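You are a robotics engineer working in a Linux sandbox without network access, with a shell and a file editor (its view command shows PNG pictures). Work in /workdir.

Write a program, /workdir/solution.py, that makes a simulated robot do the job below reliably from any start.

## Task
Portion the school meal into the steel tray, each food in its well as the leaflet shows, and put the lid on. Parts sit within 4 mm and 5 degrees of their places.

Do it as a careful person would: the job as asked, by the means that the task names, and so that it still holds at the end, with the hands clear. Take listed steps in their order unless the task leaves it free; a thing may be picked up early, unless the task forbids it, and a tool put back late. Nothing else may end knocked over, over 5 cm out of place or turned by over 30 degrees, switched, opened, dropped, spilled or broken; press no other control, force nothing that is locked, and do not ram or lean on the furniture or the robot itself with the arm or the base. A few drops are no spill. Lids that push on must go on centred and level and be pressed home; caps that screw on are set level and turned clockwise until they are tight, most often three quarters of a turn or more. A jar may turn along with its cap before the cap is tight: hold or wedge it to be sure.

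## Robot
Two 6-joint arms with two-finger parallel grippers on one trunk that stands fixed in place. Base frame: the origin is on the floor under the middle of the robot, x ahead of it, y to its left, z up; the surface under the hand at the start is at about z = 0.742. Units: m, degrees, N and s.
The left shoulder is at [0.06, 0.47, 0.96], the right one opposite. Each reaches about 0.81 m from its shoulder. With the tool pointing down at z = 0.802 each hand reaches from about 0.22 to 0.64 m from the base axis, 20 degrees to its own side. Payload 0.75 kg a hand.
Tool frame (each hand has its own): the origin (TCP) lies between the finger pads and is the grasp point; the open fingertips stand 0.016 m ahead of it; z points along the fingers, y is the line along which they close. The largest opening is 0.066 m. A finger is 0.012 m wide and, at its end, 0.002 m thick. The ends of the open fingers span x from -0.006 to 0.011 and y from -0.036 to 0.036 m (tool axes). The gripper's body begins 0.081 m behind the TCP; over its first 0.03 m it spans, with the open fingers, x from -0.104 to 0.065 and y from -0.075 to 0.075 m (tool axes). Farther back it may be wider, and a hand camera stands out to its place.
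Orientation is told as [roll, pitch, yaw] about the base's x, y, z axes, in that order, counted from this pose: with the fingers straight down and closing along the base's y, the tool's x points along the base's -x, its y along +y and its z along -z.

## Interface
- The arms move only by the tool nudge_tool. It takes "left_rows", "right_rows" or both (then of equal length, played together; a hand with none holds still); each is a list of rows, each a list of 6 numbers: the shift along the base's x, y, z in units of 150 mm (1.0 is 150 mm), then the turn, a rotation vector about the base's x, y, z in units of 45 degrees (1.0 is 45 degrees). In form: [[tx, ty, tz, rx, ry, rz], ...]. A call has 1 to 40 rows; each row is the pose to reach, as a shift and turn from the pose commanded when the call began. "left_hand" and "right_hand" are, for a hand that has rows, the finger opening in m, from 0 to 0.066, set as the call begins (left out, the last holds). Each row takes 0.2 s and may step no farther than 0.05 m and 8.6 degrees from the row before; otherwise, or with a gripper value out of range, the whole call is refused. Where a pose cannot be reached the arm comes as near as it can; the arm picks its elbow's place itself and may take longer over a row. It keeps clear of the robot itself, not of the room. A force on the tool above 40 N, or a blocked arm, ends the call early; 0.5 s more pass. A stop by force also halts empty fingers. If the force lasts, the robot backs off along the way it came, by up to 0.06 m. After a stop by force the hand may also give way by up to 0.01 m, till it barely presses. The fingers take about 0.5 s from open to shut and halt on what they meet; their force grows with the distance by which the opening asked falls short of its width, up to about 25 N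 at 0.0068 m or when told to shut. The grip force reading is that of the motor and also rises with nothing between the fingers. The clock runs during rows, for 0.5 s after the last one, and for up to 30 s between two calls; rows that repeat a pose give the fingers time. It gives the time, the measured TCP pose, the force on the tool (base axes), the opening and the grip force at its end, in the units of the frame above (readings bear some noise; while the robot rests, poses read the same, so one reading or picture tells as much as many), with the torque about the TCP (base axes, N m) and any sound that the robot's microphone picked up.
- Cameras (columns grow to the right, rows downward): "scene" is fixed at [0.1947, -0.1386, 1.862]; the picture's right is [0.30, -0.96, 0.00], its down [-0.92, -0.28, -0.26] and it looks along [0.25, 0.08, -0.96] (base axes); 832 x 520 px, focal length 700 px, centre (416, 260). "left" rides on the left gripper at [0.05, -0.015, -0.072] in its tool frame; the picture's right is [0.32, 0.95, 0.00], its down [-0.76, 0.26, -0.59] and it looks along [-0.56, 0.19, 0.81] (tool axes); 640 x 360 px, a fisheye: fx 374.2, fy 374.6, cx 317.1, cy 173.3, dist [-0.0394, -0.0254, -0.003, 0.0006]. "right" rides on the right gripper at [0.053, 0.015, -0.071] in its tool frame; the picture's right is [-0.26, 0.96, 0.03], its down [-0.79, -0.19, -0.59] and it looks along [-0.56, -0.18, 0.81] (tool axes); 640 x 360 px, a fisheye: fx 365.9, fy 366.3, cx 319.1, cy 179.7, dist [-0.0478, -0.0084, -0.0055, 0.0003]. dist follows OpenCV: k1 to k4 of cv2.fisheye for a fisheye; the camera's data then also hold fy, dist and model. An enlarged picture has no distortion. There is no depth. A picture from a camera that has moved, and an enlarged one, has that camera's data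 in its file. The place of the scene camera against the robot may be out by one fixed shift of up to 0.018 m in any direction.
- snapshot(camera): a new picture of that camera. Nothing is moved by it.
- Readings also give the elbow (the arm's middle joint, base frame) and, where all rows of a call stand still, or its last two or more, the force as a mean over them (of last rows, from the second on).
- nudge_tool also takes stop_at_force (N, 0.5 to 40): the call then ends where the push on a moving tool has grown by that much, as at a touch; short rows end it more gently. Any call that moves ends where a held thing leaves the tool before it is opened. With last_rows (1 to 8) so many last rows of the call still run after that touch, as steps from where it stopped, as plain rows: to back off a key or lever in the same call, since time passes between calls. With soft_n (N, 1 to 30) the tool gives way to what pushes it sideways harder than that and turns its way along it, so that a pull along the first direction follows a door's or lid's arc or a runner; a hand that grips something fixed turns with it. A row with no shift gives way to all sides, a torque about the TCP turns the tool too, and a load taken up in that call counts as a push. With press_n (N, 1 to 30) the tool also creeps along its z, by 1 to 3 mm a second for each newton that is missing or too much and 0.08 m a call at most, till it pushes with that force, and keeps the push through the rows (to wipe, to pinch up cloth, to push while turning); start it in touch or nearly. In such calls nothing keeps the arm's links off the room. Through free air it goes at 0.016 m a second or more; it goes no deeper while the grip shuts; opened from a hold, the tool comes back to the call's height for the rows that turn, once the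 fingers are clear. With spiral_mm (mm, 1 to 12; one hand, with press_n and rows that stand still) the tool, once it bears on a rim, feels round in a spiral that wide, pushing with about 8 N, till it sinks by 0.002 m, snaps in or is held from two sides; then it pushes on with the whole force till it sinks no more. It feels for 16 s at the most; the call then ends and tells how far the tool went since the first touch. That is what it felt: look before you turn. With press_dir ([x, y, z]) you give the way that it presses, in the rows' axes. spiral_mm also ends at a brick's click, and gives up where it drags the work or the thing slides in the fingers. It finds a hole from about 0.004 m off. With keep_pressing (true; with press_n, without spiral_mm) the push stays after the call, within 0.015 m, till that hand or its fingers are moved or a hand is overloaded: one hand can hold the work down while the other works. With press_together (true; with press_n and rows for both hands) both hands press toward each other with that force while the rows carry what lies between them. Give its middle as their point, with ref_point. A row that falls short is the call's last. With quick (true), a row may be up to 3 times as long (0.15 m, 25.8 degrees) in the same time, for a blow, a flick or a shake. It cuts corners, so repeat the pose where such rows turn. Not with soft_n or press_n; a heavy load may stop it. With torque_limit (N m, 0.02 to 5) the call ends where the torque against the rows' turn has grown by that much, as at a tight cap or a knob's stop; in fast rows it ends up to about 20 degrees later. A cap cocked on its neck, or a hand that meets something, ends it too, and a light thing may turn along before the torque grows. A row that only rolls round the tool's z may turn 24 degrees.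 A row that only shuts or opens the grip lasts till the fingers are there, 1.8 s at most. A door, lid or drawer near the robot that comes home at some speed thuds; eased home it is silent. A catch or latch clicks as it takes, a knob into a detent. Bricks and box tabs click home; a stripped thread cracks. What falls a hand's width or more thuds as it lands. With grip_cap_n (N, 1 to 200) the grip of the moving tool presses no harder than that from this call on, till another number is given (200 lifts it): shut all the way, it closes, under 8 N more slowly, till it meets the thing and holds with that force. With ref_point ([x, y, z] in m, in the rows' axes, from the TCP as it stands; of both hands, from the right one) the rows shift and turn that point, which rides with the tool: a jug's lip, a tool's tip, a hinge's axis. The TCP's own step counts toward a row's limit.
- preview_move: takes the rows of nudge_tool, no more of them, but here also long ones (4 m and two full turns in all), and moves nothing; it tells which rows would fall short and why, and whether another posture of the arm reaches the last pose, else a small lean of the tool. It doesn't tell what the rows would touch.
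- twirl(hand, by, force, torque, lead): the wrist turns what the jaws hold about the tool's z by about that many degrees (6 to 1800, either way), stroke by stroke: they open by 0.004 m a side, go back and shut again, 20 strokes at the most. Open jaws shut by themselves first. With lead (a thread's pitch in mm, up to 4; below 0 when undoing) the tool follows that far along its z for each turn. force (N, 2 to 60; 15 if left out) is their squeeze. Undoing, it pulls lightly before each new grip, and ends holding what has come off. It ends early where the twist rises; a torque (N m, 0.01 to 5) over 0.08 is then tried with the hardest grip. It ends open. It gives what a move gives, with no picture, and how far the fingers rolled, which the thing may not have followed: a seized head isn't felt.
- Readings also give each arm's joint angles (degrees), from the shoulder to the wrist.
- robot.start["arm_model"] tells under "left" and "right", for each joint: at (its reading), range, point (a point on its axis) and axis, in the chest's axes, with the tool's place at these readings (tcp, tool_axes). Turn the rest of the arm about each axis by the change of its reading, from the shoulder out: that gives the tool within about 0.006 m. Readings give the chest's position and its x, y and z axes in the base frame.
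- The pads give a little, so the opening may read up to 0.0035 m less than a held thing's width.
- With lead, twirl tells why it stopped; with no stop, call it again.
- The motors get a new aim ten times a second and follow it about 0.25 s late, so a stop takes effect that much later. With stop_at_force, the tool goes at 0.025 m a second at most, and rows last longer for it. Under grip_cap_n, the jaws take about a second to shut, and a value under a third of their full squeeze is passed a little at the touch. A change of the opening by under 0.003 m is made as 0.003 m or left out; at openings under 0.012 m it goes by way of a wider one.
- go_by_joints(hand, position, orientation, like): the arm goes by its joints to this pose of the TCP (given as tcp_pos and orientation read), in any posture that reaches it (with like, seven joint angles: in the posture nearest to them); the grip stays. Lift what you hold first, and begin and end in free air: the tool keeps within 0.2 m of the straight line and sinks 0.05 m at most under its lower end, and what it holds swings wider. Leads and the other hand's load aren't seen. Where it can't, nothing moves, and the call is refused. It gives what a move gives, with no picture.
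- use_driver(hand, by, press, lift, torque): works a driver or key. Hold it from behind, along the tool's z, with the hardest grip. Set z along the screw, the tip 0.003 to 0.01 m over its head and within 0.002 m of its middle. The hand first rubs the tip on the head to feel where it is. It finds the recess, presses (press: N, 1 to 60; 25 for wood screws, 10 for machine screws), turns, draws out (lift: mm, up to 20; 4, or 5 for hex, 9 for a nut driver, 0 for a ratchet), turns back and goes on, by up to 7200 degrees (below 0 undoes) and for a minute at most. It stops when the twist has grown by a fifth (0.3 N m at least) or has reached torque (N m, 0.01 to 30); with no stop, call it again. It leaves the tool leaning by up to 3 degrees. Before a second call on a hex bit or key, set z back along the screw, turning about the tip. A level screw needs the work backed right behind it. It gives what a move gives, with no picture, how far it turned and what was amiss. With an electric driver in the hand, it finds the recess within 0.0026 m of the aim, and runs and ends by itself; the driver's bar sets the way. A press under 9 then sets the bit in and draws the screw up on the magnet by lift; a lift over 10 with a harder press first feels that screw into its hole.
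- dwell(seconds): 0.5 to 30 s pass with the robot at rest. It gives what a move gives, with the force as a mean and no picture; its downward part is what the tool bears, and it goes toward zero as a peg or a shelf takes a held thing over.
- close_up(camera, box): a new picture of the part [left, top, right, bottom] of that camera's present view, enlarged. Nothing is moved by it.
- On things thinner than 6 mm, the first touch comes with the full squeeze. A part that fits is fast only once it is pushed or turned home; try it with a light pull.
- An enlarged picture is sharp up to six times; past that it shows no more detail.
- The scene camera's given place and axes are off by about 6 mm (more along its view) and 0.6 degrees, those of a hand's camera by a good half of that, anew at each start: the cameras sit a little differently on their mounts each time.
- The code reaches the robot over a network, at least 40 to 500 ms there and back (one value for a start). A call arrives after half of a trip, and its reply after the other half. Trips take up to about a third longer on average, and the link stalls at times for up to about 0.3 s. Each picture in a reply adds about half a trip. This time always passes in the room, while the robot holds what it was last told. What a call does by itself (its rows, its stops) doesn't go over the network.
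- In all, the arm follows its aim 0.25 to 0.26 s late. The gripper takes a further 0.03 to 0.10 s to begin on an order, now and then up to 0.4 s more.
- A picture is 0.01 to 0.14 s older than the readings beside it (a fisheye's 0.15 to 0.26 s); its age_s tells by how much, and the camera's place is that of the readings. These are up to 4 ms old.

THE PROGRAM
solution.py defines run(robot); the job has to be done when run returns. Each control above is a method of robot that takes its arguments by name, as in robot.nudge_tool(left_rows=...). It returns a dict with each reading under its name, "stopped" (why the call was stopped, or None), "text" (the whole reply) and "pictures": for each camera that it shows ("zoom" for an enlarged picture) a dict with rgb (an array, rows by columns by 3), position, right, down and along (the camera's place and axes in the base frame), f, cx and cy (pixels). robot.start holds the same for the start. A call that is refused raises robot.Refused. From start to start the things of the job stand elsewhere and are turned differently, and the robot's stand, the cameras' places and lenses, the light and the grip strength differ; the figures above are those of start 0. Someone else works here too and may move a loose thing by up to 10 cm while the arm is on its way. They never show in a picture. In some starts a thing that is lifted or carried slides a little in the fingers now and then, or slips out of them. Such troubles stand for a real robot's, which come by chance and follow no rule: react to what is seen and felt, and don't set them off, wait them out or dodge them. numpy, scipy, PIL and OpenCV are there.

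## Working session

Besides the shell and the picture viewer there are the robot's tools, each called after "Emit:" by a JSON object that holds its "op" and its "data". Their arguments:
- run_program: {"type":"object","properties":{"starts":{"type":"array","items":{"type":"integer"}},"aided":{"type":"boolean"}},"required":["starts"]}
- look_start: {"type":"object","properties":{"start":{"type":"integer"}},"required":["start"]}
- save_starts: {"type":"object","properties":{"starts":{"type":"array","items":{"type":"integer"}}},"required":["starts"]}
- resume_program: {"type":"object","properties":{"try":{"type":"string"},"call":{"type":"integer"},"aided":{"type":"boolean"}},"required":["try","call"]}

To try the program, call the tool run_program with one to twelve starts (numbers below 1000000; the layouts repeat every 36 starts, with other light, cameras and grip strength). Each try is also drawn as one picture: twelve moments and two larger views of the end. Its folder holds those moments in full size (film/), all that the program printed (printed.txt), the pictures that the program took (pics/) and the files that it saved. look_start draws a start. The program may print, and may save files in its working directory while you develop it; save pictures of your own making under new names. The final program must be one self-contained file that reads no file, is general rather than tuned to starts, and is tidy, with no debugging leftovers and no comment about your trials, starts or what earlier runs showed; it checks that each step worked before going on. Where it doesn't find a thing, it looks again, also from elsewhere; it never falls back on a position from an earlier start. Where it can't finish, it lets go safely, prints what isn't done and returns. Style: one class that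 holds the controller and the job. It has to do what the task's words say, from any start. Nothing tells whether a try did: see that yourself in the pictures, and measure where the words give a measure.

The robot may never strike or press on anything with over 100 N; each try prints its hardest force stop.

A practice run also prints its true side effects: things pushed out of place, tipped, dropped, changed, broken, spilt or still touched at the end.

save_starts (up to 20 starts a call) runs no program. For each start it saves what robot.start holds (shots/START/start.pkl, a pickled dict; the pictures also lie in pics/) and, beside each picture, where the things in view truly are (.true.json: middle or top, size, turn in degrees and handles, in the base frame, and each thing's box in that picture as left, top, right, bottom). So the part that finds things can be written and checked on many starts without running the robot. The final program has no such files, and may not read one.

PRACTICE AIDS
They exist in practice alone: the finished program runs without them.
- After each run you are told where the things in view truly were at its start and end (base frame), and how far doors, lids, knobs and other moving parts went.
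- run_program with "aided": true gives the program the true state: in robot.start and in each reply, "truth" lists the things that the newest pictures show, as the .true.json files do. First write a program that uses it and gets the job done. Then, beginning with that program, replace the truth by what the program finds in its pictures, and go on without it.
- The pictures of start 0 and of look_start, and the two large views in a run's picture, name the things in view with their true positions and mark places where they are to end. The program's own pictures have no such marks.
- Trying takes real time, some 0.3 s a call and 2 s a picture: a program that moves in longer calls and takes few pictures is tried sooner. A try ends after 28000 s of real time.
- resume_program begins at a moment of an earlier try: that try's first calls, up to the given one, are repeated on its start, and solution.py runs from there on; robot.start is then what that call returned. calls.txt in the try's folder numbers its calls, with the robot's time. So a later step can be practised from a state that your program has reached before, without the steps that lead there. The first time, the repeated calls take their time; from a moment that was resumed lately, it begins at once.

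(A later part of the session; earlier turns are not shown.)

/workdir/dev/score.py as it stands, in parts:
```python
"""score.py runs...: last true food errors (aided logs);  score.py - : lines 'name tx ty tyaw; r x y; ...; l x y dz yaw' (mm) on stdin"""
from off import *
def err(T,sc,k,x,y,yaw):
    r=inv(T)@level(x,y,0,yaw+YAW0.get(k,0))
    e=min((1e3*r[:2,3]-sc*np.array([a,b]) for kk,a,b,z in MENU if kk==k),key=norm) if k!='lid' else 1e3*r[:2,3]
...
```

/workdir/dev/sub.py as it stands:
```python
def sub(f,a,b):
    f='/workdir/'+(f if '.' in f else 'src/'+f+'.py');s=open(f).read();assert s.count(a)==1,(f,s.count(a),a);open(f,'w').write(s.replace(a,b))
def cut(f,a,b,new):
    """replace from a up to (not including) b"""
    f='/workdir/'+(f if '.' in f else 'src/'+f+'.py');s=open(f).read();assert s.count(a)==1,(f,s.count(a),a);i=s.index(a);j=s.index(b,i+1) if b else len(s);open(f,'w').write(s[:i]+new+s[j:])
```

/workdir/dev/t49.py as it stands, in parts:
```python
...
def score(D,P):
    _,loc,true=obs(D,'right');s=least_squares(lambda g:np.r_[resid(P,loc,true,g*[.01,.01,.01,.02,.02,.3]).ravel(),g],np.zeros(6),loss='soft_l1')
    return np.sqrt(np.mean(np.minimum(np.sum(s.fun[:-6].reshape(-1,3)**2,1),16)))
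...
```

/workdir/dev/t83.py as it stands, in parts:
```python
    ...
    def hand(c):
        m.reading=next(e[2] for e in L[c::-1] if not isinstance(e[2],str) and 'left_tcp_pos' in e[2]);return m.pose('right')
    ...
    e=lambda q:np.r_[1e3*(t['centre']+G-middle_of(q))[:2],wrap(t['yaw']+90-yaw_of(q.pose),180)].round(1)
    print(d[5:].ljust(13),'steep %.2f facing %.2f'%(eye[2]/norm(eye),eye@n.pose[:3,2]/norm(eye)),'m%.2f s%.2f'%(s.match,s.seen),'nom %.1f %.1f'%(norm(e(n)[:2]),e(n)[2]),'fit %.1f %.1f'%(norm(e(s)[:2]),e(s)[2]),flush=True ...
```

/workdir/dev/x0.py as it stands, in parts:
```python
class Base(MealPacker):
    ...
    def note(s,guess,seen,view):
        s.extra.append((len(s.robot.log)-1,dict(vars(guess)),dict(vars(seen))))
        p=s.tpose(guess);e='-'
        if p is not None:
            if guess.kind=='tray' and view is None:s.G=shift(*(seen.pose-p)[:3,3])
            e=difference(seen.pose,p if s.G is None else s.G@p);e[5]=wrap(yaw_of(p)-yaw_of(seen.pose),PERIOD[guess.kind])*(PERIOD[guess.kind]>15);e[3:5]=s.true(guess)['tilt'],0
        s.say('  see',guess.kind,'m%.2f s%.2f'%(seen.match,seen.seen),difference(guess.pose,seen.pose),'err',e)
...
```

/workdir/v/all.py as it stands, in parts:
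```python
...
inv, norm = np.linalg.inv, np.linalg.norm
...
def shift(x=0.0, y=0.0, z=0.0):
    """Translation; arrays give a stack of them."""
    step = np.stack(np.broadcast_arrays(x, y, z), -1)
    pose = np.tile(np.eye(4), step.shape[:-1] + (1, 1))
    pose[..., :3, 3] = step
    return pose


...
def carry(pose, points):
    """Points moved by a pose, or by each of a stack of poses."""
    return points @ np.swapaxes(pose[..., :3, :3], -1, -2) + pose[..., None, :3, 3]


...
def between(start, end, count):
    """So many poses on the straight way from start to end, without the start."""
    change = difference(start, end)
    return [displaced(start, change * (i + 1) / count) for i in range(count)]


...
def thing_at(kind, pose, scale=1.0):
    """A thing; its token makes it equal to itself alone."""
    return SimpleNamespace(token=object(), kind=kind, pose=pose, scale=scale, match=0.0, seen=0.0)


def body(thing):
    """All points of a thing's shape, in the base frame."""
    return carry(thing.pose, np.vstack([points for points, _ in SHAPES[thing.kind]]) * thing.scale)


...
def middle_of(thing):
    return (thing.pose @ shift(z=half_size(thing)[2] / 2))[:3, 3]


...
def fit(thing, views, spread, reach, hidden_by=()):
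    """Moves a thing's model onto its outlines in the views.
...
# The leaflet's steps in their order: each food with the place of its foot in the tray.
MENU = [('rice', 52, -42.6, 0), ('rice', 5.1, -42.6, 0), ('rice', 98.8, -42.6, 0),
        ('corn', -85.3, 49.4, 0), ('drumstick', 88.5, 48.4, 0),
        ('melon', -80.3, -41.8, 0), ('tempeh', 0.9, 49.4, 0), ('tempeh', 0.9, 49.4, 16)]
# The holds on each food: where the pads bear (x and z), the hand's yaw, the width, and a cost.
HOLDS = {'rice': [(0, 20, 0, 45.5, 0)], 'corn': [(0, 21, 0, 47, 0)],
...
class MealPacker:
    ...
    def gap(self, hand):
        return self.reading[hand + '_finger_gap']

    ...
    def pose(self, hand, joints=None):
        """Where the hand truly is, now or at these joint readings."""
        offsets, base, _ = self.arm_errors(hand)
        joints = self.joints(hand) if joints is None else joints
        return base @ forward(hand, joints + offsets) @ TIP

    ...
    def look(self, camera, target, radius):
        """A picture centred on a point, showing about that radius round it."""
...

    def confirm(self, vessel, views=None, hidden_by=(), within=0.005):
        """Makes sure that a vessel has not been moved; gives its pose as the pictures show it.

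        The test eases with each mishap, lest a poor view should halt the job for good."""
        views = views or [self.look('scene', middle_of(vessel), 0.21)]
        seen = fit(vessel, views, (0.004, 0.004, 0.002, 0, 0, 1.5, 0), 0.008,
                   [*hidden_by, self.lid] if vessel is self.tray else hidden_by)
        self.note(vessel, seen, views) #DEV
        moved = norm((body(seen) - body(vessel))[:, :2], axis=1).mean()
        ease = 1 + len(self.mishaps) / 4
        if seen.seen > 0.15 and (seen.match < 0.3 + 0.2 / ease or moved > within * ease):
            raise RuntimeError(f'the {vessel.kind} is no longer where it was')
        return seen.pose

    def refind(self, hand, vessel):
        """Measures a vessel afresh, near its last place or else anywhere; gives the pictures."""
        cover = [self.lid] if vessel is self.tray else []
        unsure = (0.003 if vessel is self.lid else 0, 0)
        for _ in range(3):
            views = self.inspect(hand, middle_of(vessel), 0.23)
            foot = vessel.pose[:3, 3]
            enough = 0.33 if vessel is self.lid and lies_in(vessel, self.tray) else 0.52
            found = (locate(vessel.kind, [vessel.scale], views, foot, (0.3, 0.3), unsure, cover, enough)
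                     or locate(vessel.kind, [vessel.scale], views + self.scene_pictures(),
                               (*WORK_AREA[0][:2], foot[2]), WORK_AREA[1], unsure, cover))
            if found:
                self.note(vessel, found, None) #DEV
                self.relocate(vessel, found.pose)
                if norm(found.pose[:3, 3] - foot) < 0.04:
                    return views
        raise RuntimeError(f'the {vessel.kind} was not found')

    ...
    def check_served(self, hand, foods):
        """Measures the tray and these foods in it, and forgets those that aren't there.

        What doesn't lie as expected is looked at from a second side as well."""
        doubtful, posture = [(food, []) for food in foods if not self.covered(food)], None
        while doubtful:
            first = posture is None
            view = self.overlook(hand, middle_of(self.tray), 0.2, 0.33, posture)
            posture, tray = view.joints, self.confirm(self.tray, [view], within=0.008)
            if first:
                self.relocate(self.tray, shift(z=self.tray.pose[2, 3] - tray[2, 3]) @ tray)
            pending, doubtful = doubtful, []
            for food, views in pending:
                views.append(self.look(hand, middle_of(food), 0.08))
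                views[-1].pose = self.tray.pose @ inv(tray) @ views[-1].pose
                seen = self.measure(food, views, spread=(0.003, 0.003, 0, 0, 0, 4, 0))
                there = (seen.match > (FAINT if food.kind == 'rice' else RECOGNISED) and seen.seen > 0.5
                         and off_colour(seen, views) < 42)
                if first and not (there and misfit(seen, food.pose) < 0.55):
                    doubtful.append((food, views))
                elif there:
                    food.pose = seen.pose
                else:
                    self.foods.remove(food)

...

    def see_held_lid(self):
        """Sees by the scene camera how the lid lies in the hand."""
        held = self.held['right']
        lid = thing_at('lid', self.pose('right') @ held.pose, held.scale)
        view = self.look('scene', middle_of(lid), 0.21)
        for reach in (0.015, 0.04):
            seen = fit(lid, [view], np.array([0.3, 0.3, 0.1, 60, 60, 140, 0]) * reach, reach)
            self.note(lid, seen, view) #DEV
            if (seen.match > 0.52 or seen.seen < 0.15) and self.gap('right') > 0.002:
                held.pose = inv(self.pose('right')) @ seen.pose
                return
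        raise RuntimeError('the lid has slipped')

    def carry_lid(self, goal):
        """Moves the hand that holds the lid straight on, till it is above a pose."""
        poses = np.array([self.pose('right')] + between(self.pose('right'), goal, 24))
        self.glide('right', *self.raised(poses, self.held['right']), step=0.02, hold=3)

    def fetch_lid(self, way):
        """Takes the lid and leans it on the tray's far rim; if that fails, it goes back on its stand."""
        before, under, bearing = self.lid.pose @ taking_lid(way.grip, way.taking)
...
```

```bash
cd /workdir/dev && python - <<'E'
s=open('t83.py').read()
s=s.replace("    print(d[5:]","    p=inv(nom)[:3,3];dd=carry(n.pose,p)[0]-carry(s.pose,p)[0];r=thing_at('lid',shift(*dd)@s.pose,s.scale);h=thing_at('lid',between(n.pose,r.pose,2)[0],s.scale)\n    print(d[5:]").replace(",flush",",'rot %.1f half %.1f slip %.1f'%(norm(e(r)[:2]),norm(e(h)[:2]),1e3*norm(dd)),flush")
open('t83.py','w').write(s)
E
python t83.py $(cd ..; ls -d runs/03[3-9]* runs/04*) | sort -k3 | cut -c1-25,37-
```

```text
042_start299  steep 0.44  m0.91 s0.84 nom 1.3 -0.5 fit 7.3 0.5 rot 1.7 half 1.2 slip 7.9
042_start35   steep 0.53  m0.83 s0.73 nom 2.0 -2.9 fit 3.0 -0.1 rot 3.2 half 1.7 slip 4.5
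042_start2    steep 0.57  m0.40 s0.88 nom 1.5 0.2 fit 7.7 -0.1 rot 3.0 half 2.2 slip 12.0
042_start27   steep 0.58  m0.83 s0.80 nom 7.2 -3.1 fit 4.0 0.9 rot 2.8 half 4.2 slip 4.9
042_start400  steep 0.68  m0.78 s0.25 nom 2.7 0.6 fit 9.4 -0.7 rot 5.8 half 4.3 slip 6.0
042_start12   steep 0.74  m0.75 s0.56 nom 2.4 2.4 fit 2.6 -0.0 rot 4.1 half 2.8 slip 3.1
040_start318  steep 0.92  m0.87 s0.89 nom 1.3 -2.4 fit 0.2 -0.1 rot 1.9 half 0.3 slip 1.9
038_start237  steep 0.93  m0.67 s0.91 nom 6.3 2.6 fit 4.1 -0.8 rot 6.6 half 5.8 slip 4.6
039_start302  steep 0.94  m0.73 s0.95 nom 4.1 0.4 fit 1.2 0.5 rot 4.6 half 4.3 slip 5.8
038_start220  steep 0.95  m0.91 s0.96 nom 2.0 -0.2 fit 1.3 -0.4 rot 2.0 half 1.8 slip 2.4
039_start305  steep 0.96  m0.93 s0.96 nom 0.3 0.5 fit 1.7 -0.4 rot 1.0 half 0.4 slip 1.8
039_start297  steep 0.97  m0.88 s0.96 nom 2.0 1.1 fit 1.5 0.9 rot 1.8 half 1.8 slip 1.8
040_start316  steep 0.97  m0.88 s0.96 nom 1.7 -1.2 fit 1.0 -0.8 rot 0.9 half 1.3 slip 1.7
039_start290  steep 0.97  m0.68 s0.96 nom 3.7 2.8 fit 2.0 0.1 rot 4.5 half 3.5 slip 3.1
039_start314  steep 0.98  m0.86 s0.87 nom 4.4 1.9 fit 0.6 1.2 rot 4.6 half 4.5 slip 4.7
040_start301  steep 0.98  m0.88 s0.96 nom 3.2 -0.0 fit 1.8 0.2 rot 3.0 half 3.1 slip 3.0
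039_start295  steep 0.98  m0.97 s0.96 nom 2.9 1.9 fit 0.5 -0.3 rot 5.9 half 4.2 slip 6.5
040_start303  steep 0.99  m0.89 s0.96 nom 2.9 -1.1 fit 0.8 -0.3 rot 4.9 half 3.8 slip 5.8
```

```bash
cd /workdir/dev && python score.py $(cd ..; ls -d runs/039* runs/040* runs/042*) | tail -5; cd ..; cp -r src v/src_c10a; cat src/*.py | grep -v '#DEV' | awk 'length>100' | wc -l;  cat src/*.py | grep -v '#DEV' | awk 'length>110' | wc -l; python -m pyflakes --version; python -m pycodestyle --version; python -m black --version
```

```text
rice 54 [-0.3  0.5  0. ] [1.3 0.9 0. ]
corn 17 [ 0.  -0.6  0. ] [1.1 1.3 0. ]
tempeh 32 [-0.8  0.3 -0.7] [0.9 1.1 1. ]
melon 16 [-0.8 -0.2  0.9] [0.9 1.2 0.9]
drumstick 17 [-0.7 -0.   2.1] [1.6 1.8 7.1]
75
6
python3.13: No module named pyflakes
python3.13: No module named pycodestyle
python3.13: No module named black
```

```bash
cd /workdir/dev && cat > e_.py <<'E'
from sub import *
cut('g_lid','    def see_held_lid','    def carry_lid','''    def see_held_lid(self):
        """Sees by the scene camera how the lid lies in the hand.

        From low down, the steel's reflections hide all but the lid's turn and a large slip."""
        held = self.held['right']
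        lid = thing_at('lid', self.pose('right') @ held.pose, held.scale)
        view = self.look('scene', middle_of(lid), 0.21)
        low = steepness(view, lid) < 0.85
        for reach in (0.015, 0.04):
            seen = fit(lid, [view], np.array([0.3, 0.3, 0.1, 60, 60, 140, 0]) * reach, reach)
            self.note(lid, seen, view) #DEV
            shown = seen.seen < 0.15 or seen.match > 0.3 + (0.04 if low else 0.22) / self.ease()
            if shown and self.gap('right') > 0.002:
                hold = inv(self.pose('right')) @ seen.pose
                slip = (hold @ inv(held.pose))[:3, 3]
                held.pose = shift(*-slip) @ hold if low and norm(slip) < 0.015 else hold
                return
        raise RuntimeError('the lid has slipped')

''')
cut('e_job','    def confirm(','    def refind','''    def ease(self):
        """A factor by which tests ease with each mishap, lest a poor view should halt the job."""
        return 1 + len(self.mishaps) / 4

    def confirm(self, vessel, views=None, hidden_by=(), slack=0.0):
        """Makes sure that a vessel has not been moved; gives its pose as the pictures show it."""
        views = views or [self.look('scene', middle_of(vessel), 0.21)]
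        seen = fit(vessel, views, (0.004, 0.004, 0.002, 0, 0, 1.5, 0), 0.008,
                   [*hidden_by, self.lid] if vessel is self.tray else hidden_by)
        self.note(vessel, seen, views) #DEV
        moved = norm((body(seen) - body(vessel))[:, :2], axis=1).mean()
        allowed = (slack + {'tray': 0.005, 'lid': 0.006, 'pan': 0.009}[vessel.kind]) * self.ease()
        if seen.seen > 0.15 and (seen.match < 0.3 + 0.2 / self.ease() or moved > allowed):
            raise RuntimeError(f'the {vessel.kind} is no longer where it was')
        return seen.pose

''')
sub('e_job','[view], within=0.008)','[view], slack=0.003)')
cut('c_plan',"MENU = [","# The holds","""MENU = [('rice', 52.4, -42.8, 0), ('rice', 5.5, -42.8, 0), ('rice', 99.1, -42.8, 0),
        ('corn', -85.1, 49.7, 0), ('drumstick', 89.1, 48.4, 0),
        ('melon', -79.7, -41.8, 0), ('tempeh', 1.5, 49.3, 0), ('tempeh', 1.5, 49.3, 16)]
""")
sub('dev/score.py','from off import *\n',"""from off import *
MENU=[('rice',52,-42.6,0),('rice',5.1,-42.6,0),('rice',98.8,-42.6,0),('corn',-85.3,49.4,0),('drumstick',88.5,48.4,0),('melon',-80.3,-41.8,0),('tempeh',0.9,49.4,0),('tempeh',0.9,49.4,16)]
""")
E
python e_.py; cd ..; grep -n '' src/*.py | grep -v '#DEV' | awk -F: '{l=$0; sub(/^[^:]*:[^:]*:/,"",l); if(length(l)>100) print}' | sed 's/src\///; s/_[a-z]*.py//'
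```

```text
b:64:                  (loaf(14.3, (18, 1, 6.8, 6), (28, 1, 6.8, 6), (31.5, 1, 5.2, 5), (35, 1, 1.5, 1.5)),
b:313:    seen, wanted = (np.log((c + 1.0) / (c[..., 1:2] + 1)) + [0, 0.25, 0] for c in (rgb, np.array(COLOUR[kind])))
b:320:    seen = [sample(v.rgb, project(v, points))[sample(v.mask, project(v, points)) > 0] for v in views]
b:329:        alike = sum(trust * np.exp(-(tint_angle(rgb, kind) / 22) ** 2) * np.minimum(rgb[..., 0] / COLOUR[kind][0], 1)
b:331:        scores.append(ndimage.gaussian_filter(alike, 3.5) - 0.6 * ndimage.gaussian_filter(alike, 10))
b:365:        if worth > RECOGNISED and food.kind in kinds and all(distance(food, t) > 0.025 for t in taken):
c:12:         'drumstick': [(x, z, yaw, 45, cost) for x, z, cost in ((-14, 15.5, 0), (-14, 16.5, 8), (-9, 18, 24))
c:19:CROWDING = np.array([np.inf, 140, 45, 25, 15, 8, 3, 0])  # cost by the number of margins that are kept
c:22:SLIDES, TRAY_TURNS = 0.07 * np.sinh(np.linspace(-1.9, 1.9, 31)), 33 * np.sinh(np.linspace(-2, 2, 27))
c:50:    """Hand poses on a food, in rows that are alike by its symmetry, with each row's width and cost."""
c:86:    return [SimpleNamespace(edge=turn('z', side[i]) @ shift(-depth[i], along[i]), across=2 * depth[i],
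c:103:        np.array([-0.01, -0.004 - BITE * np.sin(slope), 0.0028 * style[1] - 0.014]), style[[0, 0, 1]])
c:118:    """Hand poses in the frame of the lid's seat: holding it hinged up, lowered, at its edge, and clear.
c:140:    """The cost of having the wrist at these points; infinite where it can't also rise from there."""
c:141:    span = spare + np.maximum(*[norm(wrists + [0, 0, up] - SHOULDER[hand], axis=-1) for up in (0, 0.06)])
c:173:                hollows = [ring(a - inset, b - inset, r - inset, z, x, y) for a, b, r, x, y in WELLS]
c:195:    """Maps of the table top and of the ground's height, on which all unknown things count as tall."""
c:203:    parts = ndimage.label(grown(grown((green > 0.6).astype(np.uint8) | grown(known, 25), -15), 15))[0]
d:14:        eye = robot.start['pictures']['scene']['position']  # an arm on its side keeps out of its view
d:20:        self.held = dict.fromkeys(HANDS)  # the thing in each hand, with its pose in the hand's frame
d:21:        self.errand, self.mishaps = (None, None), []  # hand and posture: last aimed at, and troubled
d:39:        """An arm's joint offsets, the move that sets its base right, and its camera's displacement."""
d:88:        longest = max(norm(steps[:, :3], axis=1).max() / 0.046, norm(steps[:, 3:], axis=1).max() / 8)
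d:89:        self.send(hand, forward(hand, np.linspace(start, end, int(20 * longest) + 2)[1:]), **options)
d:92:        """Joint angles along straight lines through the goals; None if the arm can't follow them."""
d:144:        heights = np.minimum(np.maximum.accumulate(heights), np.maximum.accumulate(heights[::-1])[::-1])
d:253:            eye = displaced(self.stated_pose(self.robot.start['pictures'][camera]), self.errors[-6:])
d:263:        """Joint angles that show a point to the hand's camera, beside the fingers and from above."""
d:286:        """Two pictures from above with the hand turned between them, and one by the scene camera."""
d:333:        """Makes the fingers grey in the hands' pictures, and the scene's colours agree with these."""
e:12:        """Finds lid, tray and pan anywhere on a table of that height, if known, and maps the table."""
e:59:            found = (locate(vessel.kind, [vessel.scale], views, foot, (0.3, 0.3), unsure, cover, enough)
e:72:            return distance(other, food) > 0.03 and norm(middle_of(other) - eye) < norm(middle_of(food) - eye)
e:96:                there = (seen.match > (FAINT if food.kind == 'rice' else RECOGNISED) and seen.seen > 0.5
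e:136:        spots = [spot for spot in spots if self.table_top[cells(spot)] and self.ground[cells(spot)] == self.ground.min()]
e:140:            for point in patches(kind, views, spot, (0.04, 0.04), np.arange(-0.02, 0.03, 0.008))[:2]:
e:162:        return self.tray.pose @ shift(*np.array([x, y, z + 1000 * WELL_FLOOR]) * self.tray.scale / 1000)
e:167:        cost = stretch(hand, wrist_of(inv(self.arm_errors(hand)[1]) @ poses)) + np.abs(joints[..., 5]) / 200
e:169:        cost[able] += crowding(self.charts, poses[able], np.broadcast_to(openings, able.shape)[able])
e:193:        edge = carry(poses, 1.1 * points[cv2.convexHull(points[:, :2].copy(), returnPoints=False).ravel()])
e:225:                for way in self.transfers('left', other, other.pose, ends[np.argsort(-room)[:400:5]]):
e:231:        """The transfer that lays a fallen food in the pan so that it can be set upright from there."""
e:235:        spots = free[np.argsort(norm(free[:, :3, 3] - SHOULDER['left'], axis=1))[::len(free) // 5 + 1]]
e:237:        ways = list(map(cheapest, zip(*[self.transfers(hand, food, start, ends) for hand in HANDS])))
e:250:        seen = self.measure(thing_at(held.kind, view.hand_pose @ held.pose, held.scale), [view], reach,
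e:269:        costs = np.minimum(crowding(self.charts, np.array([grip] * 4), openings), [400, 300, 200, 100])
e:274:        for lower in (0.0003, 0.001, 0.0015):  # a grip that is too high would slip off a round flank
e:296:        if self.gap(hand) < EMPTY or not any(self.gripped(hand, r, r * spread) for r in (0.006, 0.02)):
e:316:        """Moves a food as planned and sees how it lies; if that fails, it goes back where it was."""
f:29:        """The cost of each path by its length, its turn and how far it ends over the table's edge."""
f:32:        return 150 * norm(change[:, :3, 3], axis=1) + 0.2 * np.abs(yaw_of(change)) + 100 * (1 - borne)
f:72:        """For each hand, the least cost of gripping a food among things, after each move of them all."""
f:76:            [grown(chart, margin) for margin in MARGINS], hands, np.repeat(widths + 0.005, grips.shape[1]))
f:78:        return [np.min(stretch(hand, wrists, 0.006) + cost[cost < 70], 1, initial=300) for hand in HANDS]
f:82:        meal = [thing_at(kind, self.place_of(i), self.tray.scale) for i, (kind, *_) in enumerate(MENU)]
f:96:            total += np.minimum(right, 0.5 * left + relay) * (1 / len(wanted) if food in wanted else 0.3)
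f:100:        """Slides a vessel along the best of these paths, unless that is to stay; tells whether it did.
f:130:            apart = np.any(np.abs(carry(inv(tray.pose), rims)[..., :2]) > half_size(tray)[:2] + 0.016, 2)
f:131:            return np.min(fetching[apart.all(1)], initial=fetching[0]) - fetching.min() + self.lid_cost()
g:23:                first, last = taking[i, take[i].argmin(), -1], seat @ leaving[i, leave[i].argmin(), 0]
g:26:                joints = self.joints_for('right', self.raised(np.array([first] + between(first, last, 8)), held), flipped)
g:30:                        cost=grips[i].cost + take[i].min() + leave[i].min() + turning / 4, grip=grips[i],
g:41:        joints = self.joints_for('right', np.concatenate([poses, shift(z=0.05) @ poses], 2), flipped)
g:44:        exact, lower = (self.effort('right', shift(z=-sag) @ poses, WIDE, flipped).max(2) for sag in (0, 0.009))
g:48:        """Looks under the lid till it finds a place that its stand leaves free; the hand waits there."""
g:50:        strip = np.transpose(grid(np.linspace(0, BITE + 0.012, 15), np.linspace(-0.02, 0.02, 11), [0]))
g:100:        """Takes the lid and leans it on the tray's far rim; if that fails, it goes back on its stand."""
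g:109:        goal = shift(*OVERSHOOT * (way.seat @ way.grip.edge)[:3, 0]) @ way.seat @ hinged(way.grip, way.leaving)
g:129:        """Draws the lid back till its skirt hooks on the far rim, and lets it down off the finger."""
g:156:        """Brings the shut right hand over the first of these points; gives its handiest poses at them."""
g:172:        levers = (self.pose('right', joints + np.eye(6)) - self.pose('right'))[:, 2, 3] / np.radians(1)
g:203:            self.relocate(self.tray, shift(*(self.lid.pose - self.tray.pose)[:2, 3]) @ self.tray.pose)
h:9:        tray = fit(self.tray, steep_views(near, self.tray), (0.004, 0.004, 0.006, 0, 0, 1, 0.02), 0.006,
h:40:        """The next transfer toward serving one of these foods; None if a vessel was moved instead."""
h:76:            if misfit(self.pan, self.pan_home) < 5 and abs(yaw_of(inv(self.pan.pose) @ self.pan_home)) < 18:
```

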